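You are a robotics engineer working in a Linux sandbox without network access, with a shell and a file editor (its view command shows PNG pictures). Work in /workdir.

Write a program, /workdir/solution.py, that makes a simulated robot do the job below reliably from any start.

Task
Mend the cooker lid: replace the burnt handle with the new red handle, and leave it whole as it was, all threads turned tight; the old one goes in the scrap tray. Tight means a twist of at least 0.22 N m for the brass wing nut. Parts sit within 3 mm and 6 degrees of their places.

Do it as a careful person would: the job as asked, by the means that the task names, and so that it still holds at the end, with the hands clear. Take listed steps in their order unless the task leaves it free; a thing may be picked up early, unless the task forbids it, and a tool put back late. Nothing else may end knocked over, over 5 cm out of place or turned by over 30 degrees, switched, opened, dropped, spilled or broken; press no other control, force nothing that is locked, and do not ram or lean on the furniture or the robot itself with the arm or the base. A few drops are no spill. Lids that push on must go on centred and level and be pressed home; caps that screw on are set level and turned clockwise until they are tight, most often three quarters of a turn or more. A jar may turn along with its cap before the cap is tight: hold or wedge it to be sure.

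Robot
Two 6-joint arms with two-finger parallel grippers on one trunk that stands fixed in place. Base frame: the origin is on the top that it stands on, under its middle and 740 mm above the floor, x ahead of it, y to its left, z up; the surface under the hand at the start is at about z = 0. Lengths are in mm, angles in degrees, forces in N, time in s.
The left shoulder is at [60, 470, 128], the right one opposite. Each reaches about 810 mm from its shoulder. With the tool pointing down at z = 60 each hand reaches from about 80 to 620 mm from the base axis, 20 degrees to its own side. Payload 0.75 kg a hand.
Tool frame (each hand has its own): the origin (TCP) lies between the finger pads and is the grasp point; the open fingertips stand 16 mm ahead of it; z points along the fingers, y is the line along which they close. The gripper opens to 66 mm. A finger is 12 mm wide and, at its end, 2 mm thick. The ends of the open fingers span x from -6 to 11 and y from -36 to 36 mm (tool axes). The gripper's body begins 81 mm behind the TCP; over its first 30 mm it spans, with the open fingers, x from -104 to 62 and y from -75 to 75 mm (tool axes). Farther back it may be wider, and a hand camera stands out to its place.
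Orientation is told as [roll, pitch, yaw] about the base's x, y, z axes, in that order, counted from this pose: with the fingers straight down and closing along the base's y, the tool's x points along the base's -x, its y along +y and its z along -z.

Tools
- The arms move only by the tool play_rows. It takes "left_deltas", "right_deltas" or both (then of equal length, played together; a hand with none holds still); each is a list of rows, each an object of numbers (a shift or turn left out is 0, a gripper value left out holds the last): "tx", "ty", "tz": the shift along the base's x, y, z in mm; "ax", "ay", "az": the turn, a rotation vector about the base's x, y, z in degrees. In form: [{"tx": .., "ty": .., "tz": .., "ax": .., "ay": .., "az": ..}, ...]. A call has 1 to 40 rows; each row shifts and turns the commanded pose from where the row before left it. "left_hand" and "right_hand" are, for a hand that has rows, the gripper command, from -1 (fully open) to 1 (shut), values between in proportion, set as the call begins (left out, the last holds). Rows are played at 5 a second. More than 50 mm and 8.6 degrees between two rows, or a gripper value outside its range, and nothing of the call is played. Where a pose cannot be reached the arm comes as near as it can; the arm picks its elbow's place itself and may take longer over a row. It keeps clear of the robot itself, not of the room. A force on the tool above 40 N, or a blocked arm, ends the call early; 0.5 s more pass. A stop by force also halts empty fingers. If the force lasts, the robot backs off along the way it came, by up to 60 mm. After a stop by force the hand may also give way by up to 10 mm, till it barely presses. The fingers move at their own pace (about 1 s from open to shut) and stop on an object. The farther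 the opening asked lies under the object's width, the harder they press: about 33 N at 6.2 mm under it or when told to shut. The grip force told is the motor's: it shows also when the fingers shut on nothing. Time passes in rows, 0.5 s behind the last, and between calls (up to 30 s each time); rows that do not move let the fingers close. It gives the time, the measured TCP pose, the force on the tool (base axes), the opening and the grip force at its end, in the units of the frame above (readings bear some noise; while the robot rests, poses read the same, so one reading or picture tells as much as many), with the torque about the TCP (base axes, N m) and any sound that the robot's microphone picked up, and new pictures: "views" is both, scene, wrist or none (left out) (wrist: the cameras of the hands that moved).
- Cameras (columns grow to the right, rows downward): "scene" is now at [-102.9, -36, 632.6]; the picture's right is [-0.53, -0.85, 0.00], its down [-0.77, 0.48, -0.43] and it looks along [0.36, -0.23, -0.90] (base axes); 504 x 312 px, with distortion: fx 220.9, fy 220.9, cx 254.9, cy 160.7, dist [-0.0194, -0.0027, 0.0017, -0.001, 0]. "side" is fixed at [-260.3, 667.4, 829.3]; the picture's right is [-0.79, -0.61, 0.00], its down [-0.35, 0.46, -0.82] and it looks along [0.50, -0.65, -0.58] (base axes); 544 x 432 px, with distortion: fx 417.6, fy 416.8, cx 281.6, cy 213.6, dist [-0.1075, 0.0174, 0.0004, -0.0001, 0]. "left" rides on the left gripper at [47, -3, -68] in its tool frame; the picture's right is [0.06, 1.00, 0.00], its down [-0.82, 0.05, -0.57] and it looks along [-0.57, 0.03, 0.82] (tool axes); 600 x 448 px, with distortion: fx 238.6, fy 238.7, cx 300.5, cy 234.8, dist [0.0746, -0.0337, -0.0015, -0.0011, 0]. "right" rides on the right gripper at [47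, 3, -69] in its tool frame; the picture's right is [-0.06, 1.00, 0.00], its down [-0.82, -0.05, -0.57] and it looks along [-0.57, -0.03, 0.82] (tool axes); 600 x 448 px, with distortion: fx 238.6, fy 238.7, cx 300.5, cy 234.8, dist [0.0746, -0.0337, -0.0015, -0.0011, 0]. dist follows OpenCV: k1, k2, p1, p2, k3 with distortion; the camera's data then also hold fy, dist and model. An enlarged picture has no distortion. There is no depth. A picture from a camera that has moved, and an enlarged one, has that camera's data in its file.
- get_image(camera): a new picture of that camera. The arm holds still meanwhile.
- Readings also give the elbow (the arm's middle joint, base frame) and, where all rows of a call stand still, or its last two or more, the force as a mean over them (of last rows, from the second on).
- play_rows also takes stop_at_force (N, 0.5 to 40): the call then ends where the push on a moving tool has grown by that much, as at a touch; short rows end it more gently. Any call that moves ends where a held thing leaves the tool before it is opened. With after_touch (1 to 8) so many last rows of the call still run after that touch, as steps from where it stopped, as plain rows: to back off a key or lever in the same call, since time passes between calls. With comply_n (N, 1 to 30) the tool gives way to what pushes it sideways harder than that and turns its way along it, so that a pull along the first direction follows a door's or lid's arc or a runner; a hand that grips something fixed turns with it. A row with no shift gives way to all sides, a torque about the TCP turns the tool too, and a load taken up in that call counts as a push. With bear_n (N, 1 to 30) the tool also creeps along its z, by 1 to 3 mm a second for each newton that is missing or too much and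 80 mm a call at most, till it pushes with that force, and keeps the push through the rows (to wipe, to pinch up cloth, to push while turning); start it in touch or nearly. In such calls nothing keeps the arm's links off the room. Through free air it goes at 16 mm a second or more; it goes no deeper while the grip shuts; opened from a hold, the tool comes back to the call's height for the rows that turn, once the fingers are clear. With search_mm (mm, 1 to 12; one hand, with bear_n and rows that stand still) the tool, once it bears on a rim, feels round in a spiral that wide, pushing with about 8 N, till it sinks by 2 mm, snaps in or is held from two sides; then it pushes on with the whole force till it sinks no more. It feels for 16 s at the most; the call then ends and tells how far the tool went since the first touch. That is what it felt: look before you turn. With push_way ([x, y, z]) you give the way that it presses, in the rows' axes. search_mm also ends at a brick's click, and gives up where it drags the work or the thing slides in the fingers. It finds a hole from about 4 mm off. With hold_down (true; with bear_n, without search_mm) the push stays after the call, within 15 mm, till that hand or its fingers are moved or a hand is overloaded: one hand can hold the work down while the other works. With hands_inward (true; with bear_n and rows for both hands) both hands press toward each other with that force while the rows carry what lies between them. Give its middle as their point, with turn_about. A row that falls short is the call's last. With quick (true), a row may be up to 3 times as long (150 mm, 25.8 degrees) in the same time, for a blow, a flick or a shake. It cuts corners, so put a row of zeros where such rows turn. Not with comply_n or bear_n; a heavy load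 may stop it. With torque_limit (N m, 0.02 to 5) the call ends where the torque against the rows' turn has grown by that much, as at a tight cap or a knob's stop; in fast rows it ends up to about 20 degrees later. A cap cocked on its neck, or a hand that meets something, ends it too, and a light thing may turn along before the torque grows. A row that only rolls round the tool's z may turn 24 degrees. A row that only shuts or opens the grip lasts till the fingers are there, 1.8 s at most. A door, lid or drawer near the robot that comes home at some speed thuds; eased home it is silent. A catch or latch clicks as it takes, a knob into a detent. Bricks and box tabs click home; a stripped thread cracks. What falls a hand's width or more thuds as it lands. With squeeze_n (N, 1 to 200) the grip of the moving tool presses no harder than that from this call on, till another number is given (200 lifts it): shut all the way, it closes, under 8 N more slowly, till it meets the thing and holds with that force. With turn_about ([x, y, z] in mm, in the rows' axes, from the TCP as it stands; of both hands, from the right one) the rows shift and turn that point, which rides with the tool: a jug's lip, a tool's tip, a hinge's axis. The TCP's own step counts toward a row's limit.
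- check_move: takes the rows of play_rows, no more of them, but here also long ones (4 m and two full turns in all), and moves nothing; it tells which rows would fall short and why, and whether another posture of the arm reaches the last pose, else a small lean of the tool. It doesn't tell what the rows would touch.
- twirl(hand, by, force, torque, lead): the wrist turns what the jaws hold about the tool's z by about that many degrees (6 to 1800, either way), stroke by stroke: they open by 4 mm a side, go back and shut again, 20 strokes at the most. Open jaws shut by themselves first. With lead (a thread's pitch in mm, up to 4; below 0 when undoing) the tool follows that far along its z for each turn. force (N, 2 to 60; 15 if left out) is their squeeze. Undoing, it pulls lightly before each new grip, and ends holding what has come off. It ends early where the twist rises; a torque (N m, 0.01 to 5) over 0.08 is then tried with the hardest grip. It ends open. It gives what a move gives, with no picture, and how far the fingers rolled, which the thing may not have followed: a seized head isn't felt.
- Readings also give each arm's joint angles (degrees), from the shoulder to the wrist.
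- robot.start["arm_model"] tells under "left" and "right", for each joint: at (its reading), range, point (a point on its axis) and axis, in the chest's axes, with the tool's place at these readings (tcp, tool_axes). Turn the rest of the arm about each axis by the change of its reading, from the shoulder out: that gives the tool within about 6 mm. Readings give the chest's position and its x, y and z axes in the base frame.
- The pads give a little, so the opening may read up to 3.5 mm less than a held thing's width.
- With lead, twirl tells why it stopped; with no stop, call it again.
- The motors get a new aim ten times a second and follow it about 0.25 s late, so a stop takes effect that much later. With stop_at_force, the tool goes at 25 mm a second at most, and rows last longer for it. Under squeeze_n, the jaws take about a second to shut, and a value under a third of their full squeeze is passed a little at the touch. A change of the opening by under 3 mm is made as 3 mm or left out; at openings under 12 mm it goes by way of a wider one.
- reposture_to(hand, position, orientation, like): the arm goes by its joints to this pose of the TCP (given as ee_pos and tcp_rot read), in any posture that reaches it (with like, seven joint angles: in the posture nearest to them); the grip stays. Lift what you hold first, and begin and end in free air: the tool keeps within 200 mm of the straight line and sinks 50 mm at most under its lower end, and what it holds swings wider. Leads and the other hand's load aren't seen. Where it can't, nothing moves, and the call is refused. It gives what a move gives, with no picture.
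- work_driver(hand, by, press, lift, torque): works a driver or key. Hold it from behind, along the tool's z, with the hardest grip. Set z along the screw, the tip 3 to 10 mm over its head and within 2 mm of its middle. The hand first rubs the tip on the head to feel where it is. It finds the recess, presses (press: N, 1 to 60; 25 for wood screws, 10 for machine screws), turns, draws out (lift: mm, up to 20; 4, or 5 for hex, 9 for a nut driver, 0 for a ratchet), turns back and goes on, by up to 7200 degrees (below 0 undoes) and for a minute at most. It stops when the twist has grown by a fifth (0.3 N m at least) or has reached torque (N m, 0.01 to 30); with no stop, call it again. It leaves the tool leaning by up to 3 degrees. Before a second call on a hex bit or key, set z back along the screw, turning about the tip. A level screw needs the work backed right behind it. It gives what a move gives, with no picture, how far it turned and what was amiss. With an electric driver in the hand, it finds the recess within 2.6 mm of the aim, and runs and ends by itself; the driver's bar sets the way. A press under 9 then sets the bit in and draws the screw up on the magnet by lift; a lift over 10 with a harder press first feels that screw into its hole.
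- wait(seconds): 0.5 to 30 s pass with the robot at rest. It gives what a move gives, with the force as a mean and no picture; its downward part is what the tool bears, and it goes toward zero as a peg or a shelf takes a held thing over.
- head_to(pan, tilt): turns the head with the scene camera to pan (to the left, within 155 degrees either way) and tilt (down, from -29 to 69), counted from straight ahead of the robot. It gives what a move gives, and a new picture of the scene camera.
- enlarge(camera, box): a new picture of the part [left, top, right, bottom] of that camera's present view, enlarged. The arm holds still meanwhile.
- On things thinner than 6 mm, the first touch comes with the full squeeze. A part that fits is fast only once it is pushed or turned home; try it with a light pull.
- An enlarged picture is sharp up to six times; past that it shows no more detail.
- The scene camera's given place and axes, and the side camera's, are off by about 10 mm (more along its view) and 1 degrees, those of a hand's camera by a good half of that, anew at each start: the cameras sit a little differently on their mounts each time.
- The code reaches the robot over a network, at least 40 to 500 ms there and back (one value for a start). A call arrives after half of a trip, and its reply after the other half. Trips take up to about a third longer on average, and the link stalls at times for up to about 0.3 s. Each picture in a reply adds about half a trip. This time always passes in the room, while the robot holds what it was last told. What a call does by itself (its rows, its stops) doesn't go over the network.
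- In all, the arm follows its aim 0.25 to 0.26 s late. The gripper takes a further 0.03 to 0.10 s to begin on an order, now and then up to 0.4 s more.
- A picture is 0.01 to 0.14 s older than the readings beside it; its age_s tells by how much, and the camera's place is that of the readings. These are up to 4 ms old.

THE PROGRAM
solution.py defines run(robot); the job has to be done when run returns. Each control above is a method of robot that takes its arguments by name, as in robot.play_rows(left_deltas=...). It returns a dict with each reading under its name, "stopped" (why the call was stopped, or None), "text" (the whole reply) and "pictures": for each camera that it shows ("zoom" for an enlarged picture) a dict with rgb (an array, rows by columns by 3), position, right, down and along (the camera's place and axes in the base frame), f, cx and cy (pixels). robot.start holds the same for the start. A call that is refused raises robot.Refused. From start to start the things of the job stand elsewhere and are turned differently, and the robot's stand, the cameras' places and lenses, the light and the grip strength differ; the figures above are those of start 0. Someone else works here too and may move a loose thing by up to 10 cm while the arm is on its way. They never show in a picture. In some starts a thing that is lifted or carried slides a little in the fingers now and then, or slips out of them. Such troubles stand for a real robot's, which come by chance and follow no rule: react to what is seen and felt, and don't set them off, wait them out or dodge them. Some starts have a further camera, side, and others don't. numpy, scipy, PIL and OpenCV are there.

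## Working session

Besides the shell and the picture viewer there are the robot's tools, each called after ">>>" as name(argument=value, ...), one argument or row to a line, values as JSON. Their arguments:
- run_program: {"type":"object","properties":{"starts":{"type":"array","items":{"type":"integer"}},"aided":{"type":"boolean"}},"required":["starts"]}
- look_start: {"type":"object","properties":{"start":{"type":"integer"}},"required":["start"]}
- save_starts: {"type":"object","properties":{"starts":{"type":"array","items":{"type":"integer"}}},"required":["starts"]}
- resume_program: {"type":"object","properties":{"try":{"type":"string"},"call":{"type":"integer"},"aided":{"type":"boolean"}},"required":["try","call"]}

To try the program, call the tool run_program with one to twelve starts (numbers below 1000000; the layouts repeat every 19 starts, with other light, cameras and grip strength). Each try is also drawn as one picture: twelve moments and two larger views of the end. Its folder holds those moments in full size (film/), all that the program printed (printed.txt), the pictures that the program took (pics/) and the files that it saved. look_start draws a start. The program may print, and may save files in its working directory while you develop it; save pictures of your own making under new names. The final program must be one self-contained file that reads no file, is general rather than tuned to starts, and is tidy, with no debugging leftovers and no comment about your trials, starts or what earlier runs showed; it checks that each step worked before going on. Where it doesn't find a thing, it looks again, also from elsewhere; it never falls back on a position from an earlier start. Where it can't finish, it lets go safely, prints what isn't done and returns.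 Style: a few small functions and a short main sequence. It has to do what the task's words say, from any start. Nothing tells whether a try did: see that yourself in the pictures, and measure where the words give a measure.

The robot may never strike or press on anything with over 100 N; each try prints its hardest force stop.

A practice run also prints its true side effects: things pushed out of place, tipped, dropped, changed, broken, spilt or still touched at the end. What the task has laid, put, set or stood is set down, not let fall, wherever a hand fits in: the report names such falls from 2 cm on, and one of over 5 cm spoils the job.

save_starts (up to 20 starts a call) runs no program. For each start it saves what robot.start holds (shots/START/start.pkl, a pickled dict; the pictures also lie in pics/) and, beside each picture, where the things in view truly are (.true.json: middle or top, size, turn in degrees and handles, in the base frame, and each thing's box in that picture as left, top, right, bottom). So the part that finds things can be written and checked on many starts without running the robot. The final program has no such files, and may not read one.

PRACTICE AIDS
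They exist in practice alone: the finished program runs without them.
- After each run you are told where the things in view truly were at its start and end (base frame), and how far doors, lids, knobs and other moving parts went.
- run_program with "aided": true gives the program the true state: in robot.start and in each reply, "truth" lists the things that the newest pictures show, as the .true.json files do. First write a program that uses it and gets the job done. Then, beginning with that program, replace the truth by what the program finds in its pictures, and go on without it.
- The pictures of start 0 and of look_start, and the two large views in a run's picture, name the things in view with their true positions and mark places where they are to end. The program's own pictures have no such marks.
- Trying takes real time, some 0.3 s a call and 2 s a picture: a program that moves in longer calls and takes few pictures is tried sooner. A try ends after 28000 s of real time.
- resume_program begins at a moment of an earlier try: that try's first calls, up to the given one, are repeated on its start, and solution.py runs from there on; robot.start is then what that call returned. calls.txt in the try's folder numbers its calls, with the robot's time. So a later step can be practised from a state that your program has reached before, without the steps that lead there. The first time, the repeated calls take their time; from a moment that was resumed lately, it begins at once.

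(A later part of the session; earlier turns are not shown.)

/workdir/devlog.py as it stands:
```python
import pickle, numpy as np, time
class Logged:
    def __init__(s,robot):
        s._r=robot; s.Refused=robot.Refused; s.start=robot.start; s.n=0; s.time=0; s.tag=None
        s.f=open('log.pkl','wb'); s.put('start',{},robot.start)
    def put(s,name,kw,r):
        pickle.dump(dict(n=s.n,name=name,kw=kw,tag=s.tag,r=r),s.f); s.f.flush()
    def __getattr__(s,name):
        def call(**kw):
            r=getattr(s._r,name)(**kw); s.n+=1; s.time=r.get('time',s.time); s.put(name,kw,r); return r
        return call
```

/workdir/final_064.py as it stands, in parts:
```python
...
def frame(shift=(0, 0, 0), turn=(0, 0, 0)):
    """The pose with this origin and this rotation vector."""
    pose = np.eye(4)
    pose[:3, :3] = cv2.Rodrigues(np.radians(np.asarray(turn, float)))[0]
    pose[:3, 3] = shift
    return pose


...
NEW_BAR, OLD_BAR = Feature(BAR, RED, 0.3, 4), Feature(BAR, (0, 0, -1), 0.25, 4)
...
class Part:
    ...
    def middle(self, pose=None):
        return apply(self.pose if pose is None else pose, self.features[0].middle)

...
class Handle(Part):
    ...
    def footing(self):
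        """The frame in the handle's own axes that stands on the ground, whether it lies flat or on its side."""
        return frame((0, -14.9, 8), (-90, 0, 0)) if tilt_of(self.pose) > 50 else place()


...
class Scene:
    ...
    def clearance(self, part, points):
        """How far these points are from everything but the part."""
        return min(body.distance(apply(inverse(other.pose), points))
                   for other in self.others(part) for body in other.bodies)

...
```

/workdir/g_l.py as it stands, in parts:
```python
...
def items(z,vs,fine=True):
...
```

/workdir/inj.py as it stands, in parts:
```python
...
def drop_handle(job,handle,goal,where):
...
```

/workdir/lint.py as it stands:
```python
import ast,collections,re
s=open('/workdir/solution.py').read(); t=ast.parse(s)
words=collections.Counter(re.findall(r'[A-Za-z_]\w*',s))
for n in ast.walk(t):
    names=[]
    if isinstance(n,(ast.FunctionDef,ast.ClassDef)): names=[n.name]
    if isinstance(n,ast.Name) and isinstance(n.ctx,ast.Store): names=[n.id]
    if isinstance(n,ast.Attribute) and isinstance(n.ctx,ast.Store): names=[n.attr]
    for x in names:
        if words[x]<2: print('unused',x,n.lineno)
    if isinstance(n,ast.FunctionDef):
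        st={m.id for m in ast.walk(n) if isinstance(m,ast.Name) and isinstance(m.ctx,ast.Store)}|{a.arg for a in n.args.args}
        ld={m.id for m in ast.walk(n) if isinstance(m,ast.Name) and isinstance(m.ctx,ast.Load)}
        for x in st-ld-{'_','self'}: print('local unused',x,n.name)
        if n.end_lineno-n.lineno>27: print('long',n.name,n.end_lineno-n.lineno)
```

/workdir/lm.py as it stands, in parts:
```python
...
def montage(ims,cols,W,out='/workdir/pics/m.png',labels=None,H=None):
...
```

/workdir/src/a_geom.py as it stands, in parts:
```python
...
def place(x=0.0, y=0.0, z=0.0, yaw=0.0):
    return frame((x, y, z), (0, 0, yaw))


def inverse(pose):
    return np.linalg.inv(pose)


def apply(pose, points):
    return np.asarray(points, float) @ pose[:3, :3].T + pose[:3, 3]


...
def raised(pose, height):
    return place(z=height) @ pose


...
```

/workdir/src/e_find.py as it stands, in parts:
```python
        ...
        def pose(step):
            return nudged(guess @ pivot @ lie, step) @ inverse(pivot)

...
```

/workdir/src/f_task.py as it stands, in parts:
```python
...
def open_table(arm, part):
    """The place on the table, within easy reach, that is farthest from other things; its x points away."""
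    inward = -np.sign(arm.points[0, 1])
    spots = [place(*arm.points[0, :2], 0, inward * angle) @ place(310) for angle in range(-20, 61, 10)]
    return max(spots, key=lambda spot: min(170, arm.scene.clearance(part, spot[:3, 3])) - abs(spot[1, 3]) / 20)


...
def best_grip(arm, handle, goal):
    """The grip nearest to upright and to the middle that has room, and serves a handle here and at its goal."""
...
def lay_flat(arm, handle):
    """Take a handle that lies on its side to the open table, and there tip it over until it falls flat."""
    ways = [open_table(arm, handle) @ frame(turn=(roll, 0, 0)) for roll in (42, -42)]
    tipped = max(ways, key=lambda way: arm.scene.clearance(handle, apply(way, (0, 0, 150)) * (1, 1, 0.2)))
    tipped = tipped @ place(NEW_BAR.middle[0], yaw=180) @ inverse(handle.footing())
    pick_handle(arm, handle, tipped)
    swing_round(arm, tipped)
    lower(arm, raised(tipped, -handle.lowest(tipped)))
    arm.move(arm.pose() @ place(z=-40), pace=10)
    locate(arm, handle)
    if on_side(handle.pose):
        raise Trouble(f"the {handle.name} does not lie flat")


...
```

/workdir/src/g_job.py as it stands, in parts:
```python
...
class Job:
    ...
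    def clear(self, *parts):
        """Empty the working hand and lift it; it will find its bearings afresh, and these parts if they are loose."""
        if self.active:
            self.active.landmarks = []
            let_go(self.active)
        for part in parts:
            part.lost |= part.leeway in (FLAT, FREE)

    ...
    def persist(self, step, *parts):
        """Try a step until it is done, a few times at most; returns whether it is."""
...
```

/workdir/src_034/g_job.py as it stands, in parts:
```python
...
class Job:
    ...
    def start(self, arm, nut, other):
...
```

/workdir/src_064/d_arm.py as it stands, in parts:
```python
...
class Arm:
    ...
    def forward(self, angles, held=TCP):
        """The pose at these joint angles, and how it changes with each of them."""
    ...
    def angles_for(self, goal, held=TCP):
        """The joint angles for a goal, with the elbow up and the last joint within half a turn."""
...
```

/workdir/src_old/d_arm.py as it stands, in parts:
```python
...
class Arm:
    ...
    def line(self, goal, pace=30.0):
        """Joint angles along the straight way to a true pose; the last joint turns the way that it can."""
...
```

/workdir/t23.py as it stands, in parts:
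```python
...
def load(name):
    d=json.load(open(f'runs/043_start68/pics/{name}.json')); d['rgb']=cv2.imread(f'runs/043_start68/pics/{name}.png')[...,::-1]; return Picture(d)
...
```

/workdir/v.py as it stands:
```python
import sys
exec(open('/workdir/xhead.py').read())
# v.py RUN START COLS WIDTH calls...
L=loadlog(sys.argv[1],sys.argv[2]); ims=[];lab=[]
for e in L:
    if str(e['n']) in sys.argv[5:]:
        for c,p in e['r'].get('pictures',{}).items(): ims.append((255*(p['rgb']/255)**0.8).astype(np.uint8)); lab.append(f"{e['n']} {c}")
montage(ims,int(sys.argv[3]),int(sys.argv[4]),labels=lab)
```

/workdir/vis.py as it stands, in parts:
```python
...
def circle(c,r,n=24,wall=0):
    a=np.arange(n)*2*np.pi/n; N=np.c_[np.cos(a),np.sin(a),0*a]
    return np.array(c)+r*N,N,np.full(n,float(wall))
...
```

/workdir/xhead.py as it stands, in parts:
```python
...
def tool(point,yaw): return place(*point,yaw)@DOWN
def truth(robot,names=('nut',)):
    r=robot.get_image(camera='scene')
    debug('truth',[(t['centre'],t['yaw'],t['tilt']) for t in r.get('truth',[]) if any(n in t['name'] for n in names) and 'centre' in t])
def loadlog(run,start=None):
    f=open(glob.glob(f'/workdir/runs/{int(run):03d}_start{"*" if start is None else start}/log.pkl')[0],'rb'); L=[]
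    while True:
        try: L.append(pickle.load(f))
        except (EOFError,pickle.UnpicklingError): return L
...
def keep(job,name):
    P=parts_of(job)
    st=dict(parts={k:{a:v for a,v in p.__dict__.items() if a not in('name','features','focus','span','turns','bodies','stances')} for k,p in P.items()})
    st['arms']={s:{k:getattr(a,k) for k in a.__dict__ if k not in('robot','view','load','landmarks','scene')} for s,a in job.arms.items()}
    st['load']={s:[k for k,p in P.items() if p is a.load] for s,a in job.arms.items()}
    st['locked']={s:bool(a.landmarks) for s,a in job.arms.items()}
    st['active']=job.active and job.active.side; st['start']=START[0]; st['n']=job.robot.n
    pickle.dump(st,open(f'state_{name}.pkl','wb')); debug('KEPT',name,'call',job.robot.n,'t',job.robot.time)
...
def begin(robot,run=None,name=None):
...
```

```bash
cd /workdir; cat > solution.py <<'E'
exec(open('/workdir/xhead.py').read()); exec(open('/workdir/inj.py').read())
ATTEMPTS=4
def run(robot):
    job=begin(robot,'066_start86','a'); robot=job.robot
    new=job.scene.new; seat=raised(job.scene.lid.pose,SEAT_Z)
    def at(x,y,z,yaw): return place(x,y,z,yaw)@place(-77)
    if not job.persist(job.fit,new): return
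    for i,where in enumerate([at(230,-260,174,-140),at(290,-200,150,-110),at(345,-250,130,-60),at(290,-90,125,-92),at(300,-5,115,-90),at(302,2,84,-90),at(200,-120,130,-150)]):
        try: drop_handle(job,new,where,where)
        except Trouble as t: print('inject',t); job.clear(new)
        keep(job,f'd{i}')
        ok=job.persist(job.fit,new); truth(robot,('handle','nut','tray')); print(i,ok,robot.n)
        if not ok: break
E
```

```text
(no output)
```

>>> resume_program(
  try="066_start86",
  call=499,
  aided=true,
)

```text
start 86: the program ran to its end; ended at 1564 s after 526 calls; force stops 1, the hardest at 42 N; side effects: none; picture: runs/070_start86/film.png
truly, at the start (base frame, mm): red handle middle [153.0, -161.0, 8.0], turned 110.0 degrees; brass wing nut middle [300.0, 75.0, 76.0], turned -90.0 degrees; brass wing nut middle [300.0, 15.0, 76.0], turned -90.0 degrees; burnt handle middle [300.0, -2.0, 58.0], turned -90.0 degrees; scrap top [359.0, -256.0, 4.0], turned -86.0 degrees; scrap tray middle [359.0, -256.0, 15.0], turned -86.0 degrees; leaflet middle [538.0, 41.0, 133.0], turned -90.0 degrees
truly, at the end (base frame, mm): red handle middle [376.0, -254.0, 20.0], turned -87.0 degrees; brass wing nut middle [378.0, 235.0, 24.0], turned -34.0 degrees; brass wing nut middle [221.0, 237.0, 24.0], turned 34.0 degrees; burnt handle middle [346.0, -257.0, 12.0], turned -87.0 degrees; scrap top [348.0, -257.0, 4.0], turned -87.0 degrees; scrap tray middle [348.0, -257.0, 15.0], turned -87.0 degrees; leaflet middle [538.0, 41.0, 133.0], turned -90.0 degrees
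0 True 741
1 True 847
Trouble: the fingers miss the red handle.
Trouble: the red handle is not where it should be.
Trouble: the red handle is not where it should be.
Trouble: the right arm was stopped (stopped in row 4 (right hand): the force on the tool passed its limit at 42 N (the readings are from after the stop); the commanded pose is now the measured one).
2 False 1025
```

```bash
cd /workdir; grep -E 'truth|KEPT|TROUBLE' runs/070_start86/dbg.txt | cut -c1-200; sed -n '/KEPT d2/,$p' runs/070_start86/dbg.txt | cut -c1-200
```

```text
#659 truth [([200.0, -252.0, 8.0], -102.0, 0), ([357.0, -257.0, 12.0], -86.0, 0)]
#661 KEPT d0 call 661 t 1066.5
#741 truth [([301.0, -2.0, 58.0], -90.0, 0), ([378.0, 235.0, 24.0], -34.0, 0), ([221.0, 237.0, 24.0], 34.0, 0), ([357.0, -257.0, 12.0], -86.0, 0), ([359.0, -256.0, 15.0], -86.0, 0)]
#769 truth [([210.0, -181.0, 8.0], -97.0, 180), ([357.0, -257.0, 12.0], -86.0, 0)]
#771 KEPT d1 call 771 t 1207.9
#847 truth [([301.0, -2.0, 58.0], -90.0, 180), ([378.0, 235.0, 24.0], -34.0, 0), ([221.0, 237.0, 24.0], 34.0, 0), ([357.0, -257.0, 12.0], -86.0, 0), ([359.0, -256.0, 15.0], -86.0, 0)]
#878 truth [([384.0, -254.0, 20.0], -87.0, 36), ([354.0, -257.0, 12.0], -87.0, 0)]
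#880 KEPT d2 call 880 t 1350.7
#929 TROUBLE the fingers miss the red handle
#930 truth [([384.0, -254.0, 20.0], -87.0, 36), ([378.0, 235.0, 24.0], -34.0, 0), ([221.0, 237.0, 24.0], 34.0, 0), ([354.0, -257.0, 12.0], -87.0, 0), ([355.0, -256.0, 15.0], -87.0, 0)]
#963 TROUBLE the red handle is not where it should be
#964 truth [([384.0, -254.0, 20.0], -87.0, 36), ([378.0, 235.0, 24.0], -34.0, 0), ([221.0, 237.0, 24.0], 34.0, 0), ([354.0, -257.0, 12.0], -87.0, 0), ([355.0, -256.0, 15.0], -87.0, 0)]
#992 TROUBLE the red handle is not where it should be
#993 truth [([384.0, -254.0, 20.0], -87.0, 36), ([378.0, 235.0, 24.0], -34.0, 0), ([221.0, 237.0, 24.0], 34.0, 0), ([354.0, -257.0, 12.0], -87.0, 0), ([355.0, -256.0, 15.0], -87.0, 0)]
#1023 TROUBLE the right arm was stopped (stopped in row 4 (right hand): the force on the tool passed its limit at 42 N (the readings are from after the stop); the commanded pose is now the measured on
#1024 truth [([376.0, -254.0, 20.0], -87.0, 36), ([378.0, 235.0, 24.0], -34.0, 0), ([221.0, 237.0, 24.0], 34.0, 0), ([346.0, -257.0, 12.0], -87.0, 0), ([348.0, -257.0, 15.0], -87.0, 0)]
#1025 truth [([376.0, -254.0, 20.0], -87.0, 36), ([378.0, 235.0, 24.0], -34.0, 0), ([221.0, 237.0, 24.0], 34.0, 0), ([346.0, -257.0, 12.0], -87.0, 0), ([348.0, -257.0, 15.0], -87.0, 0)]
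#880 KEPT d2 call 880 t 1350.7
#886 lock on hand moved [ 0.49  0.47 -0.94 -0.09  0.03 -0.  ] 18 (0, 0) [[70, 84], [18, 18], [2, 14], [1, 14], [0, 0], [12, 14]]
#892 view (-20, 0)
#893 locate red handle 0.79 True [ 387.21 -255.47   14.67] -87.96 72.74
#893 grip (150, 0) 11.47
#898 sight red handle 0 hand moved [-1.01 -0.16  0.68] thing [-1.1  -0.91  0.93 -9.    8.07  1.18] [[87, 171], [76, 100], [16, 18], [0, 14], [0, 1], [3, 14], [12, 14]]
#905 sight red handle 0 hand moved [-0.32 -0.3  -0.22] thing [-1.5  -0.88  0.13 -4.12  4.79  1.  ] [[93, 172], [26, 34], [0, 0], [0, 0], [0, 0], [5, 8], [0, 0]]
#906 settled 1 [ 0.85 -0.43 -0.32  0.    0.38  0.23]
#910 sight red handle 0 hand moved [-0.68 -0.11 -0.17] thing [ 0.91  1.17  1.14 -2.28 -9.    6.12] [[89, 166], [13, 13], [0, 0], [0, 0], [0, 0], [0, 0], [0, 0]]
#912 settled 2 [-0.39 -0.09  1.14  0.06 -0.52 -0.09]
#913 gripped red handle 11.63 width 0.0 [-0.11 -0.3  -0.73 -0.18  0.6   0.06]
#917 sight red handle 0 hand moved [ 0.03 -0.47  0.36] thing [ 0.23  1.89 -1.44 -0.04 -2.35 -0.07] [[89, 162], [2, 2], [0, 0], [0, 0], [0, 0], [0, 0], [0, 0]]
#918 settled 1 [ 0.25  0.39  0.63  0.3  -0.34  0.18]
#919 gripped red handle 10.2 width 0.0 [-0.35 -0.49 -0.63 -0.3   0.34 -0.18]
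#923 sight red handle 0 hand moved [-0.12 -0.04  0.08] thing [ 0.6   0.19 -0.55 -0.51 -1.5  -0.4 ] [[91, 162], [0, 0], [0, 0], [0, 0], [0, 0], [0, 0], [0, 0]]
#927 settled 4 [-0.64  0.1   0.67 -0.26  0.05 -0.15]
#928 gripped red handle 9.64 width 0.0 [-0.05 -0.18 -0.24  0.23  0.14 -0.01]
#929 TROUBLE the fingers miss the red handle
#930 truth [([384.0, -254.0, 20.0], -87.0, 36), ([378.0, 235.0, 24.0], -34.0, 0), ([221.0, 237.0, 24.0], 34.0, 0), ([354.0, -257.0, 12.0], -87.0, 0), ([355.0, -256.0, 15.0], -87.0, 0)]
#939 lock on hand moved [ 0.61  1.42  1.24  0.41 -0.02 -0.1 ] 18 (0, 0) [[67, 82], [18, 18], [2, 14], [3, 14], [0, 0], [14, 14]]
#945 view (-20, 0)
#946 locate red handle 0.75 True [ 382.79 -251.71   28.83] -87.52 60.52
#946 grip (75, 0) 10.86
#951 sight red handle 0 hand moved [-0.45  0.13 -1.29] thing [ 2.8  -4.46  7.7  -6.08 14.03  1.53] [[83, 121], [84, 103], [17, 18], [1, 14], [5, 14], [7, 14], [14, 14]]
#958 sight red handle 0 hand moved [0.07 0.59 0.45] thing [ 1.91  1.2   1.69 -4.84 -8.83  8.24] [[55, 116], [48, 96], [35, 69], [16, 18], [1, 14], [0, 0], [7, 14], [14, 14]]
#959 settled 1 [ 0.81  0.22  4.07  0.4  -0.45  0.01]
#963 sight red handle 0 hand moved [-0.83 -0.14 -0.46] thing [ 2.26  0.92  1.83  0.01 -0.13  1.98] [[46, 116], [26, 34], [0, 0], [0, 0], [0, 0], [2, 8], [0, 0]]
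#963 TROUBLE the red handle is not where it should be
#964 truth [([384.0, -254.0, 20.0], -87.0, 36), ([378.0, 235.0, 24.0], -34.0, 0), ([221.0, 237.0, 24.0], 34.0, 0), ([354.0, -257.0, 12.0], -87.0, 0), ([355.0, -256.0, 15.0], -87.0, 0)]
#973 lock on hand moved [ 1.08 -0.79 -0.75 -0.11  0.16 -0.2 ] 18 (0, 0) [[67, 84], [18, 18], [2, 14], [1, 14], [0, 0], [14, 14]]
#979 view (-20, 0)
#980 locate red handle 0.76 True [ 383.67 -251.9    27.74] -87.53 57.97
#980 grip (75, 0) 10.58
#985 sight red handle 0 hand moved [-0.58  0.73 -0.92] thing [ 3.16 -5.56  8.57 -0.14 15.7   0.2 ] [[86, 116], [78, 102], [18, 18], [1, 14], [3, 14], [6, 14], [14, 14]]
#992 sight red handle 0 hand moved [-0.54  0.17 -0.3 ] thing [11.58  2.62 13.3  -3.77 -8.43  4.52] [[56, 105], [27, 96], [42, 93], [15, 18], [0, 14], [0, 0], [12, 28], [8, 14]]
#992 TROUBLE the red handle is not where it should be
#993 truth [([384.0, -254.0, 20.0], -87.0, 36), ([378.0, 235.0, 24.0], -34.0, 0), ([221.0, 237.0, 24.0], 34.0, 0), ([354.0, -257.0, 12.0], -87.0, 0), ([355.0, -256.0, 15.0], -87.0, 0)]
#1002 lock on hand moved [ 0.86 -0.17  0.72  0.   -0.04 -0.06] 18 (0, 0) [[68, 84], [18, 18], [2, 14], [0, 14], [0, 0], [14, 14]]
#1008 view (-20, 0)
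#1009 locate red handle 0.79 True [ 384.89 -252.53   18.98] -87.38 34.09
#1009 grip (75, 0) 9.02
#1014 sight red handle 0 hand moved [-0.52 -0.67  1.18] thing [-1.67 -0.28 -0.19  1.52  1.28 -0.23] [[107, 126], [82, 96], [85, 104], [16, 18], [0, 14], [2, 14], [7, 14], [14, 14]]
#1021 sight red handle 0 hand moved [ 0.43  0.35 -0.6 ] thing [-7.17 -1.56  1.07 -0.75  1.75  0.53] [[78, 129], [86, 96], [39, 75], [9, 18], [0, 14], [0, 0], [4, 6], [10, 14]]
#1022 settled 1 [ 0.05  0.05 -0.27  0.   -0.16  0.02]
#1023 stopped stopped in row 4 (right hand): the force on the tool passed its limit at 42 N (the readings are from after the stop); the commanded pose is now the measured one
#1023 TROUBLE the right arm was stopped (stopped in row 4 (right hand): the force on the tool passed its limit at 42 N (the readings are from after the stop); the commanded pose is now the measured on
#1024 truth [([376.0, -254.0, 20.0], -87.0, 36), ([378.0, 235.0, 24.0], -34.0, 0), ([221.0, 237.0, 24.0], 34.0, 0), ([346.0, -257.0, 12.0], -87.0, 0), ([348.0, -257.0, 15.0], -87.0, 0)]
#1025 truth [([376.0, -254.0, 20.0], -87.0, 36), ([378.0, 235.0, 24.0], -34.0, 0), ([221.0, 237.0, 24.0], 34.0, 0), ([346.0, -257.0, 12.0], -87.0, 0), ([348.0, -257.0, 15.0], -87.0, 0)]
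```

```bash
cd /workdir; python3 v.py 70 86 3 530 892 893 897 945 946 1008 1013 1020 1021
```

```text
(no output)
```

View /workdir/pics/m.png

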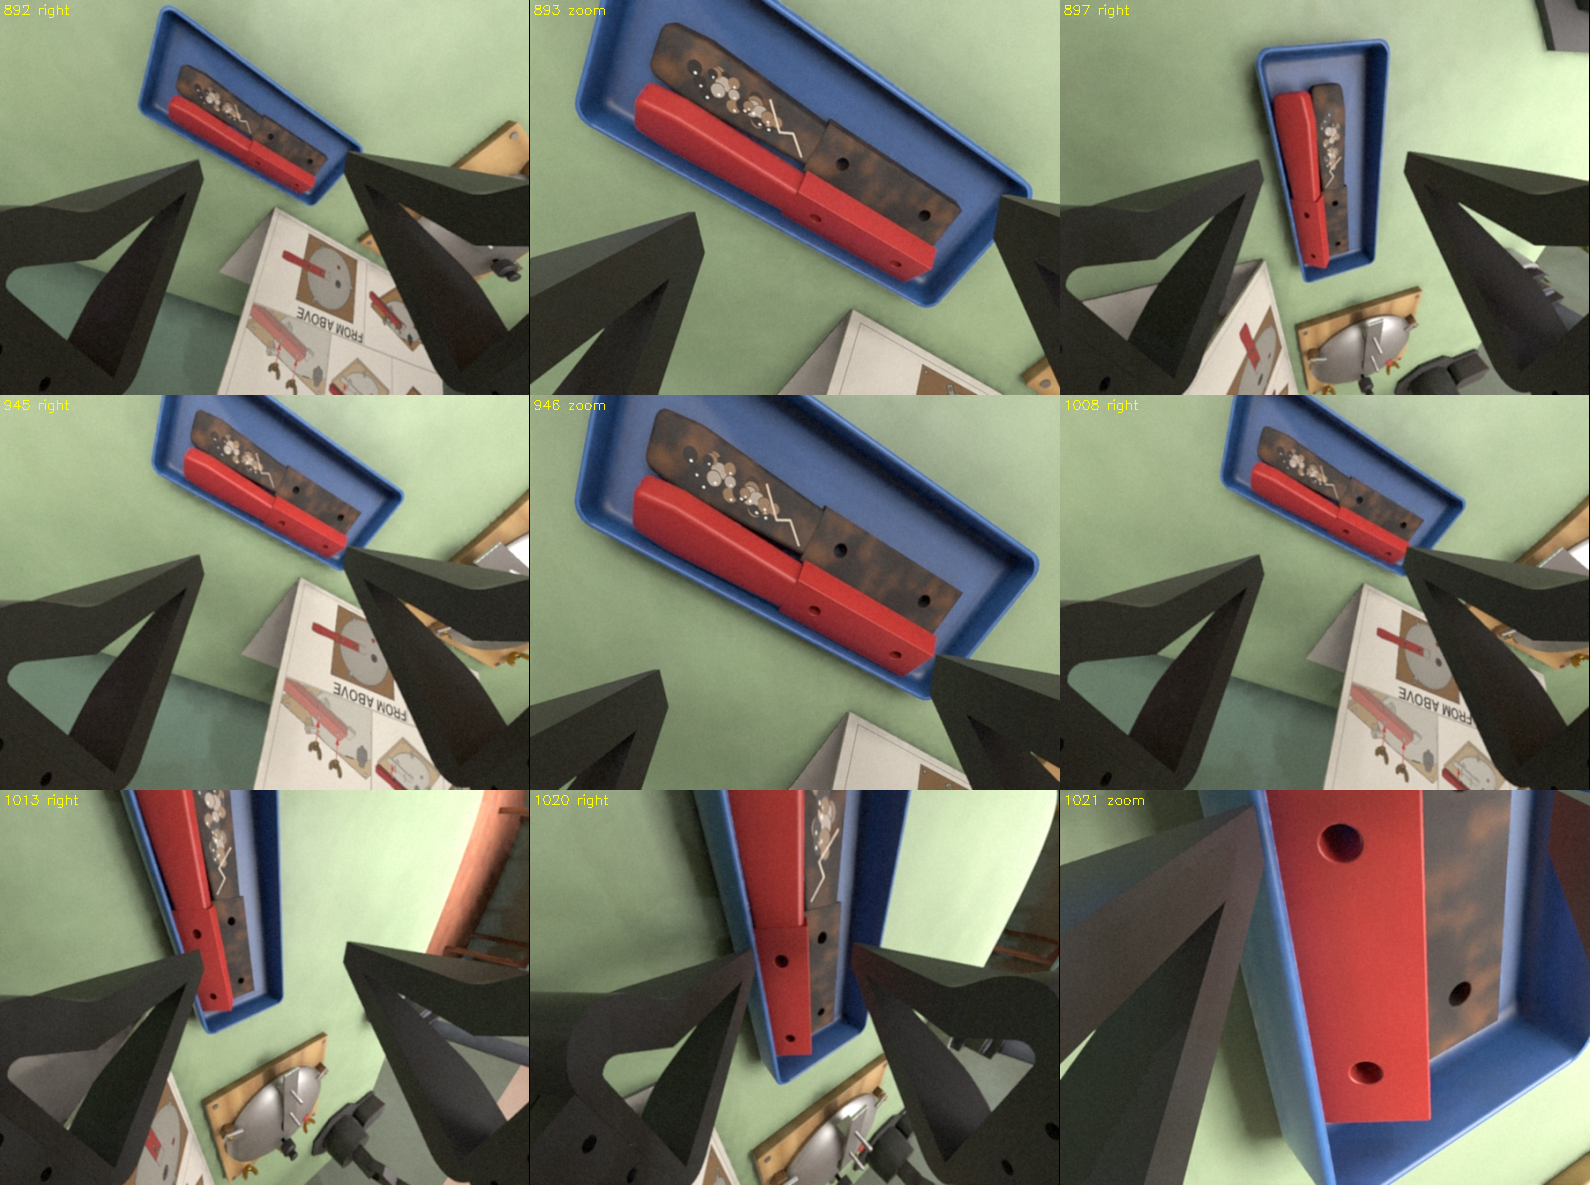

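```bash
cd /workdir; cat > t35.py <<'E'
exec(open('/workdir/xhead.py').read())
import json
ims=[];lab=[]
def px(p): return (int(300-p[1]*0.45-90),int(300-p[0]*0.45-40))
def poly(im,pose,solids,col,th=1):
    for b in solids:
        pts=np.array([px(p) for p in apply(pose,b.corners)]); cv2.polylines(im,[cv2.convexHull(pts)],True,col,th)
def layout(s):
    st=pickle.load(open(f'shots/{s}/start.pkl','rb'))
    class R: start=st
    job=Job(R); c=job.scene; th={}
    for cam in ('scene','side','left','right'):
        for t in json.load(open(f'shots/{s}/pics/000_{cam}.true.json'))['things']: th[t['name']]=t
    P=lambda n,z=0:place(*th[n]['centre'][:2],z,th[n]['yaw'])
    c.lid.pose=P('burnt handle')@place(-77); c.tray.pose=P('scrap tray'); c.new.pose=P('red handle')@place(-77)
    c.old.pose=c.tray.pose@place(-77,0,4)
    for n in c.nuts: n.pose=c.lid.pose@place(-160,78,14)
    return job,th
if __name__=='__main__':
  OUT[0]=open('/dev/null','w')
  for s in range(19):
    job,th=layout(s); c=job.scene; arm=job.arms['right']
    im=np.full((300,480,3),255,np.uint8)
    poly(im,c.lid.pose,BOARD.solids,(160,120,0),2); poly(im,c.tray.pose,TRAY.solids,(0,0,255),2); poly(im,c.new.pose,BAR,(255,0,0),2)
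    cv2.circle(im,px((0,0)),22,(0,0,0),2); cv2.circle(im,px((60,-470)),36,(0,0,0),2)
    seat=raised(c.lid.pose,SEAT_Z); grip=best_grip(arm,c.new,seat); held=inverse(grip)
    def q(tool,z): return arm.angles_for(raised(tool,z-tool[2,3]))
    a=q(c.new.pose@grip,TRAVEL_Z); d=q(seat@grip,TRAVEL_Z); b=arm.angles_for(OPEN_SPACE); b[5]=a[5]; e=b.copy(); e[5]=d[5]
    for u,v in ((a,b),(b,e),(e,d)):
        for x in np.linspace(u,v,7):
            p=arm.forward(x,held)[0]; cv2.line(im,px(p[:3,3]),px(apply(p,(170,0,0))),(255,150,150),1); cv2.circle(im,px(apply(p,(77,0,0))),2,(200,0,0),-1)
    ims.append(im); lab.append(f'{s} roll {a[5]:.0f}>{d[5]:.0f}')
  montage(ims,4,400,labels=lab)
E
python3 t35.py
```

```text
(no output)
```

View /workdir/pics/m.png

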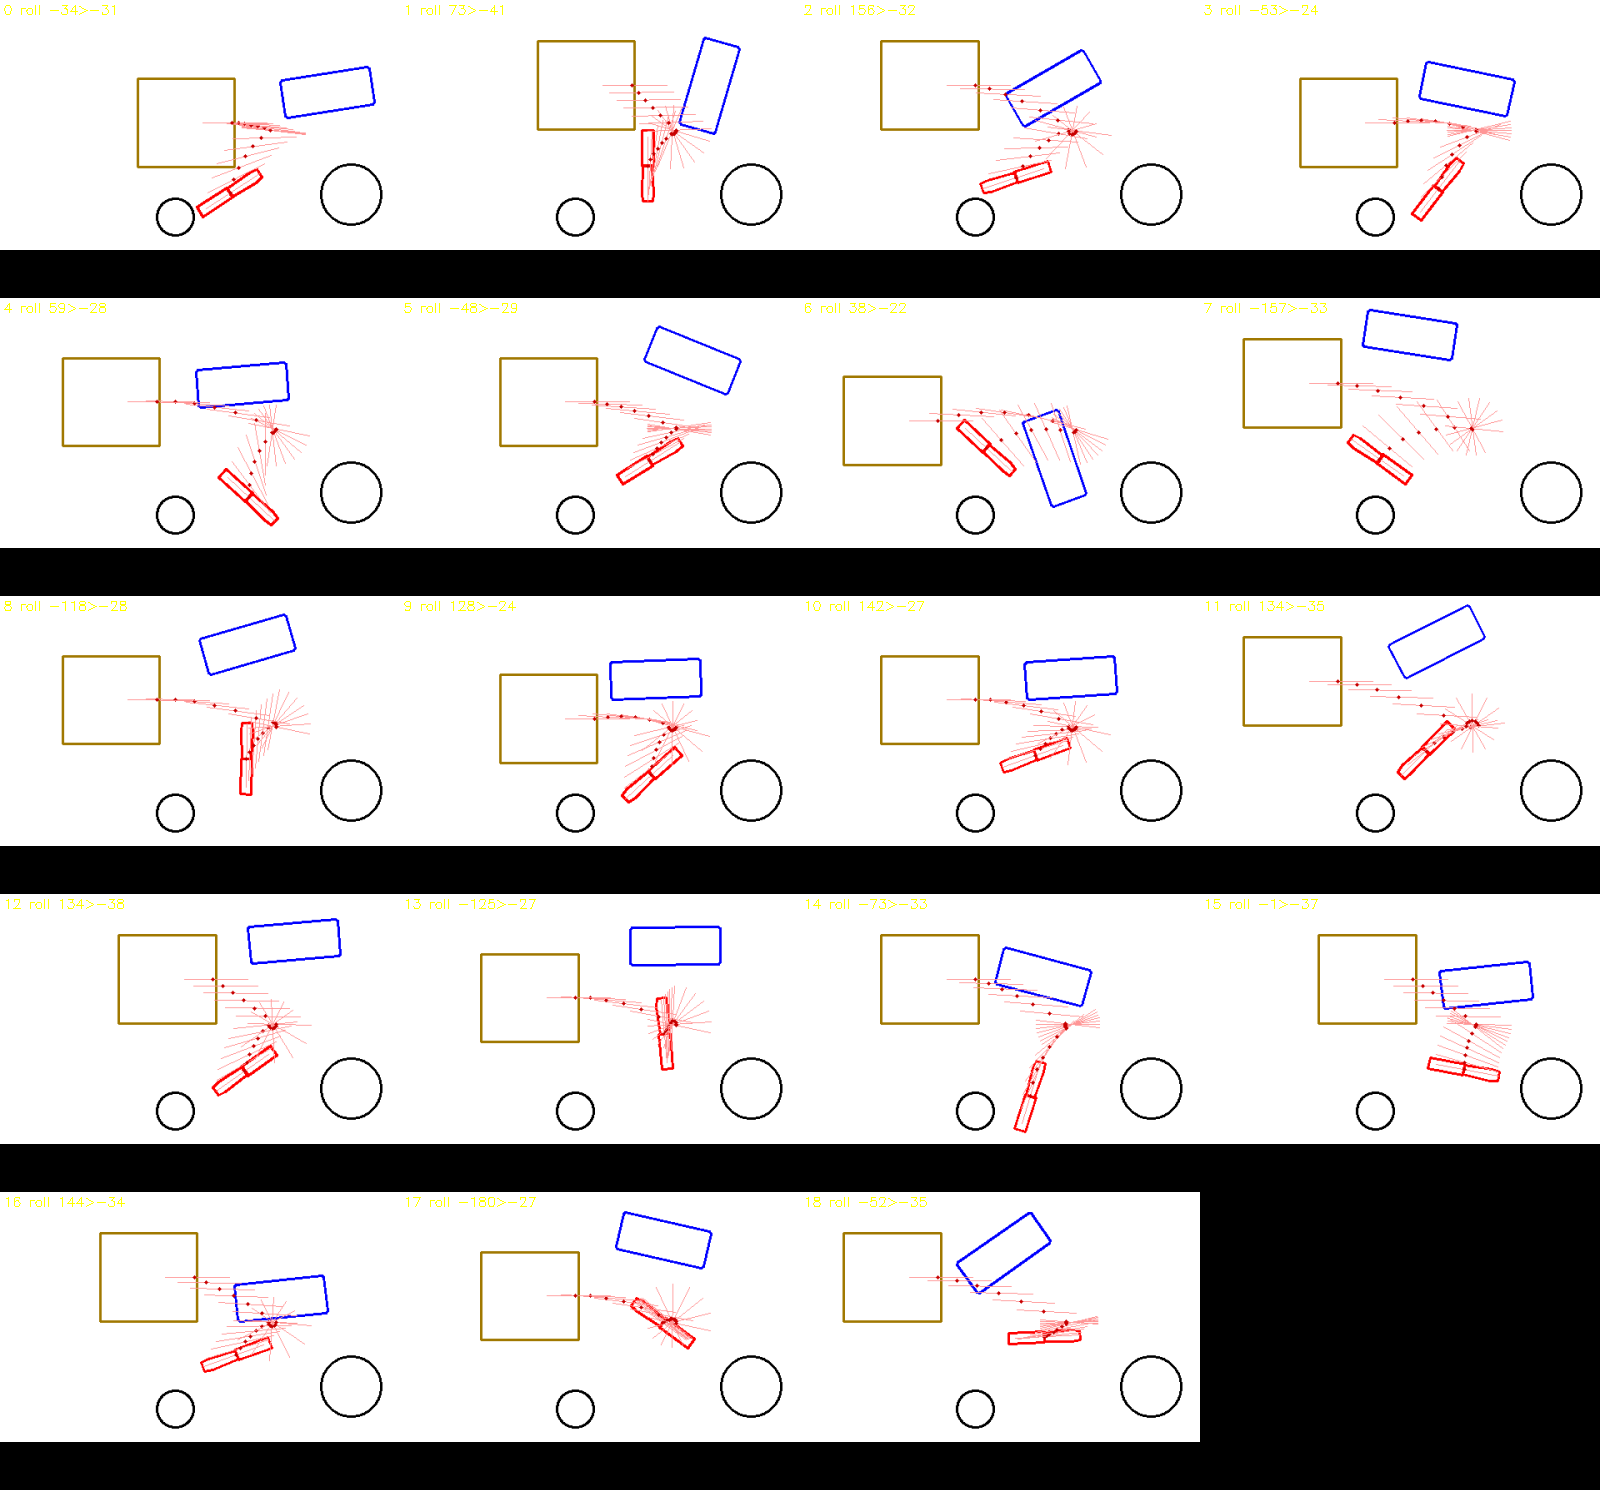

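```bash
cd /workdir; cat > solution.py <<'E'
exec(open('/workdir/xhead.py').read()); exec(open('/workdir/inj.py').read())
ATTEMPTS=4
def run(robot):
    job=begin(robot,'070_start86','d1'); robot=job.robot
    new=job.scene.new; seat=raised(job.scene.lid.pose,SEAT_Z)
    def at(x,y,z,yaw): return place(x,y,z,yaw)@place(-77)
    for i,where in enumerate([at(285,-110,135,-95),at(295,-50,125,-92),at(200,-120,130,-150),at(302,2,84,-90),at(300,-5,115,-90),at(260,-190,160,-100)]):
        try: drop_handle(job,new,where,where)
        except Trouble as t: print('inject',t); job.clear(new)
        keep(job,f'd{i}')
        ok=job.persist(job.fit,new); truth(robot,('handle','nut','tray')); print(i,ok,robot.n)
        if not ok: break
E
```

```text
(no output)
```

>>> resume_program(
  try="070_start86",
  call=771,
  aided=true,
)

```text
start 86: the program ran to its end; ended at 2422 s after 882 calls; force stops 2, the hardest at 46 N; side effects: pc handle was dropped, not set down; picture: runs/071_start86/film.png
truly, at the start (base frame, mm): red handle middle [153.0, -161.0, 8.0], turned 110.0 degrees; brass wing nut middle [300.0, 75.0, 76.0], turned -90.0 degrees; brass wing nut middle [300.0, 15.0, 76.0], turned -90.0 degrees; burnt handle middle [300.0, -2.0, 58.0], turned -90.0 degrees; scrap top [359.0, -256.0, 4.0], turned -86.0 degrees; scrap tray middle [359.0, -256.0, 15.0], turned -86.0 degrees; leaflet middle [538.0, 41.0, 133.0], turned -90.0 degrees
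truly, at the end (base frame, mm): red handle middle [301.0, -3.0, 58.0], turned -90.0 degrees; brass wing nut middle [378.0, 235.0, 24.0], turned -34.0 degrees; brass wing nut middle [221.0, 237.0, 24.0], turned 34.0 degrees; burnt handle middle [358.0, -262.0, 12.0], turned -86.0 degrees; scrap top [360.0, -262.0, 4.0], turned -85.0 degrees; leaflet middle [538.0, 41.0, 133.0], turned -90.0 degrees; scrap tray middle [360.0, -262.0, 15.0], turned -85.0 degrees
0 True 953
Trouble: the red handle is not where it should be.
1 True 1103
2 True 1224
3 True 1389
4 True 1508
Trouble: the red handle has slipped out of the fingers.
5 True 1653
```

```bash
cd /workdir; grep -E 'truth|KEPT|TROUBLE|stopped|locate|grip \(|gripped' runs/071_start86/dbg.txt | cut -c1-170; cat runs/071_start86/printed.txt | tail -5
```

```text
#785 locate red handle 0.8 True [ 232.95 -254.32    8.59] -105.87 0.59
#785 grip (75, 0) 0.0
#803 gripped red handle -0.0 width 29.6 [ 0.21  0.01 -0.39 -0.12 -0.22  0.06]
#818 truth [([313.0, -107.0, 16.0], -134.0, 90), ([357.0, -257.0, 12.0], -86.0, 0)]
#820 KEPT d0 call 820 t 1274.8
#833 locate red handle 0.85 True [ 314.55 -105.04    9.28] 45.67 88.24
#833 grip (90, 0) 0.5
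#852 gripped red handle 9.44 width 15.6 [-0.24  0.17 -0.14  0.08 -0.05  0.37]
#886 locate red handle 0.91 True [ 344.51 -578.42    7.96] -19.94 0.31
#886 grip (75, 0) 0.0
#904 gripped red handle -0.0 width 29.2 [-0.54 -0.57  0.01 -0.1   0.24  0.02]
#953 truth [([301.0, -2.0, 58.0], -90.0, 0), ([378.0, 235.0, 24.0], -34.0, 0), ([221.0, 237.0, 24.0], 34.0, 0), ([357.0, -257.0, 12.0], -86.0, 0), ([359.0, -256.0, 15.0],
#953 grip (75, 0) 0.0
#966 gripped red handle 50.0 width 29.2 [ 0.28 -0.51  1.14  0.18 -0.11 -0.12]
#981 truth [([256.0, -60.0, 16.0], -34.0, 169), ([358.0, -259.0, 12.0], -86.0, 0)]
#983 KEPT d1 call 983 t 1511.9
#996 locate red handle 0.98 True [255.97 -59.45  15.31] -33.97 7.78
#996 grip (75, 0) 0.0
#1015 TROUBLE the red handle is not where it should be
#1016 truth [([256.0, -60.0, 16.0], -34.0, 169), ([378.0, 235.0, 24.0], -34.0, 0), ([221.0, 237.0, 24.0], 34.0, 0), ([358.0, -259.0, 12.0], -86.0, 0), ([360.0, -259.0, 15
#1032 locate red handle 0.91 True [255.29 -58.73  14.67] -34.02 11.37
#1032 grip (75, 0) 0.0
#1055 gripped red handle 14.05 width 29.2 [ 0.17  0.58  0.03 -0.16 -0.29  0.02]
#1103 truth [([301.0, -1.0, 58.0], -90.0, 180), ([378.0, 235.0, 24.0], -34.0, 0), ([221.0, 237.0, 24.0], 34.0, 0), ([358.0, -259.0, 12.0], -86.0, 0), ([360.0, -259.0, 15.
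#1103 grip (75, 0) 0.0
#1118 gripped red handle 50.0 width 29.2 [ 0.14 -0.2   1.41 -0.08 -0.06 -0.02]
#1133 truth [([203.0, -125.0, 8.0], -163.0, 180), ([358.0, -259.0, 12.0], -86.0, 0)]
#1135 KEPT d2 call 1135 t 1721.3
#1148 locate red handle 0.96 True [ 203.07 -123.51    5.78] -162.46 5.28
#1148 grip (75, 0) 0.0
#1167 gripped red handle -0.0 width 29.6 [ 0.37  1.01 -0.42  0.32 -0.03 -0.32]
#1224 truth [([300.0, -1.0, 58.0], -90.0, 180), ([378.0, 235.0, 24.0], -34.0, 0), ([221.0, 237.0, 24.0], 34.0, 0), ([358.0, -259.0, 12.0], -86.0, 0), ([360.0, -259.0, 15.
#1224 grip (75, 0) 0.0
#1238 gripped red handle 50.0 width 29.2 [-0.49  0.28  0.71 -0.51 -0.26  0.02]
#1253 truth [([299.0, -55.0, 49.0], -93.0, 154), ([358.0, -260.0, 12.0], -86.0, 0)]
#1256 KEPT d3 call 1256 t 1885.2
#1269 locate red handle 0.65 True [248.62 -59.03  16.07] -62.39 92.14
#1270 locate red handle 0.21 True [527.45 -28.76   9.65] 92.35 10.46
#1277 locate red handle 0.8 True [249.77 -62.96  21.55] -62.26 93.45
#1277 grip (75, 0) 0.0
#1295 gripped red handle 31.39 width 15.6 [ 0.64  0.45 -0.18 -0.68  0.39  0.02]
#1327 locate red handle 0.94 True [ 349.44 -571.3    10.7 ] 160.63 0.18
#1327 grip (75, 0) 0.0
#1345 gripped red handle -0.0 width 29.2 [-0.45 -0.04  0.49 -0.05  0.12  0.52]
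#1389 truth [([301.0, -2.0, 58.0], -90.0, 180), ([378.0, 235.0, 24.0], -34.0, 0), ([221.0, 237.0, 24.0], 34.0, 0), ([358.0, -262.0, 12.0], -86.0, 0), ([360.0, -261.0, 15.
#1389 grip (75, 0) 0.0
#1402 gripped red handle 50.0 width 29.6 [-0.7   0.32  0.82 -0.12  0.02  0.21]
#1417 truth [([264.0, -58.0, 17.0], -57.0, 174), ([358.0, -262.0, 12.0], -86.0, 0)]
#1419 KEPT d4 call 1419 t 2113.7
#1432 locate red handle 0.83 True [264.07 -57.93  16.5 ] -56.72 5.31
#1432 grip (75, 0) 0.0
#1458 gripped red handle 16.15 width 29.2 [ 2.53 -0.77 -1.24 -1.03 -1.42 -0.61]
#1508 truth [([301.0, -3.0, 58.0], -90.0, 180), ([378.0, 235.0, 24.0], -34.0, 0), ([221.0, 237.0, 24.0], 34.0, 0), ([358.0, -262.0, 12.0], -86.0, 0), ([360.0, -262.0, 15.
#1508 grip (75, 0) 0.0
#1521 gripped red handle 50.0 width 29.6 [-0.62 -0.24  3.3   0.01  0.08 -0.29]
#1536 truth [([258.0, -190.0, 8.0], -101.0, 180), ([358.0, -262.0, 12.0], -86.0, 0)]
#1538 KEPT d5 call 1538 t 2274.2
#1551 locate red handle 0.97 True [ 260.6  -190.41    8.55] -100.95 1.47
#1551 grip (75, 5) 0.5
#1570 gripped red handle -0.0 width 29.6 [0.4  1.25 0.99 0.28 0.17 0.28]
#1571 stopped stopped in row 8 (right hand): the held thing left the tool; the commanded pose is now the measured one
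#1571 TROUBLE the red handle has slipped out of the fingers
#1572 truth [([257.0, -190.0, 8.0], -101.0, 180), ([378.0, 235.0, 24.0], -34.0, 0), ([221.0, 237.0, 24.0], 34.0, 0), ([358.0, -262.0, 12.0], -86.0, 0), ([360.0, -262.0, 1
#1588 locate red handle 0.97 True [ 258.14 -189.42    7.61] -101.07 1.56
#1588 grip (75, 0) 0.0
#1609 gripped red handle 0.0 width 29.6 [-0.05  0.28  1.06 -0.25 -0.11 -0.24]
#1653 truth [([301.0, -3.0, 58.0], -90.0, 180), ([378.0, 235.0, 24.0], -34.0, 0), ([221.0, 237.0, 24.0], 34.0, 0), ([358.0, -262.0, 12.0], -86.0, 0), ([360.0, -262.0, 15.
2 True 1224
3 True 1389
4 True 1508
Trouble: the red handle has slipped out of the fingers.
5 True 1653
```

```bash
cd /workdir; python3 - <<'E'
exec(open('/workdir/xhead.py').read())
L=loadlog(71,86)
for e in L:
    r=e['r']; t=r.get('text','')
    f=max(np.linalg.norm(r.get(s+'_wrist_force',[0])) for s in('left','right'))
    if r.get('stopped') or 'limit' in t or f>14: print(e['n'],e['name'],round(f,1),r.get('stopped'),[l for l in t.split('\n') if 'limit' in l or 'sound' in l or 'heard' in l][:2])
E
grep -n -i -E 'stop|force' runs/071_start86/calls.txt | head; grep -c . runs/071_start86/calls.txt
```

```text
1440 play_rows 15.8 None []
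1571 play_rows 3.5 stopped in row 8 (right hand): the held thing left the tool; the commanded pose is now the measured one []
1653
```

```bash
cd /workdir; python3 - <<'E'
exec(open('/workdir/xhead.py').read())
L=loadlog(71,86)
import collections,re
c=collections.Counter(); ex={}
for e in L:
    for l in e['r'].get('text','').split('\n'):
        k=re.sub(r'[-\d.]+','#',l)[:70]; c[k]+=1; ex.setdefault(k,(e['n'],l[:220]))
for k,n in c.items():
    if n<40: print(n,ex[k])
L=loadlog(70,86)
print([(e['n'],e['r'].get('stopped')) for e in L if e['r'].get('stopped')])
E
sed -n '1434,1445p' runs/071_start86/calls.txt; grep -E '^#14(3|4)' runs/071_start86/dbg.txt | cut -c1-200
```

```text
2 (1130, 'heard: thud')
1 (1571, 'stopped in row 8 (right hand): the held thing left the tool; the commanded pose is now the measured one')
[(1023, 'stopped in row 4 (right hand): the force on the tool passed its limit at 42 N (the readings are from after the stop); the commanded pose is now the measured one')]
1434 2141.3 s play_rows
1435 2142.6 s wait
1436 2142.9 s get_image
1437 2143.3 s enlarge
1438 2144.7 s reposture_to
1439 2145.9 s play_rows
1440 2148.1 s play_rows
1441 2149.3 s play_rows
1442 2150.5 s wait
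1443 2150.8 s get_image
1444 2151.2 s enlarge
1445 2152.7 s play_rows
#1431 view (-20, 0)
#1432 locate red handle 0.83 True [264.07 -57.93  16.5 ] -56.72 5.31
#1432 grip (75, 0) 0.0
#1437 sight red handle 0 hand moved [-0.3  -0.35  0.01] thing [-1.1  -0.41  0.98  0.32  0.35  0.32] [[134, 134], [85, 96], [78, 97], [18, 18], [3, 14], [0, 0], [23, 28], [10, 14]]
#1444 sight red handle 0 hand moved [-0.1  -0.17  0.7 ] thing [ 0.44 -0.63  0.82  0.53 -0.44 -0.08] [[136, 136], [84, 96], [57, 73], [0, 0], [7, 14], [0, 0], [21, 28], [0, 0]]
#1445 settled 1 [-0.54 -1.01 -3.42  0.08 -0.63  0.03]
#1449 sight red handle 0 hand moved [0.47 0.11 0.01] thing [0.1  0.18 0.08 0.26 0.21 0.  ] [[133, 134], [84, 96], [42, 70], [0, 0], [4, 14], [0, 0], [15, 28], [0, 0]]
```

```bash
cd /workdir; python3 - <<'E'
def sub(f,a,b,n=1):
    s=open(f).read(); assert s.count(a)==n,(f,a,s.count(a)); open(f,'w').write(s.replace(a,b))
t='src/f_task.py'
sub(t,'''    ways = [open_table(arm, handle) @ frame(turn=(roll, 0, 0)) for roll in (42, -42)]
    tipped = max(ways, key=lambda way: arm.scene.clearance(handle, apply(way, (0, 0, 150)) * (1, 1, 0.2)))
    tipped = tipped @ place(NEW_BAR.middle[0], yaw=180) @ inverse(handle.footing())
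''','''    leans = [open_table(arm, handle) @ frame(turn=(roll, 0, 0)) for roll in (42, -42)]
    roomier = max(leans, key=lambda lean: arm.scene.clearance(handle, apply(lean, (0, 0, 150)) * (1, 1, 0)))
    tipped = roomier @ place(NEW_BAR.middle[0], yaw=180) @ inverse(handle.footing())
''')
E
python3 build.py && python3 lint.py; awk 'length>120' solution.py; wc -l solution.py; cp solution.py final_072.py; rm -rf src_072; cp -r src src_072; diff final_064.py final_072.py | grep -c '^[<>]'
```

```text
1366 lines
unused run 1351
1365 solution.py
103
```

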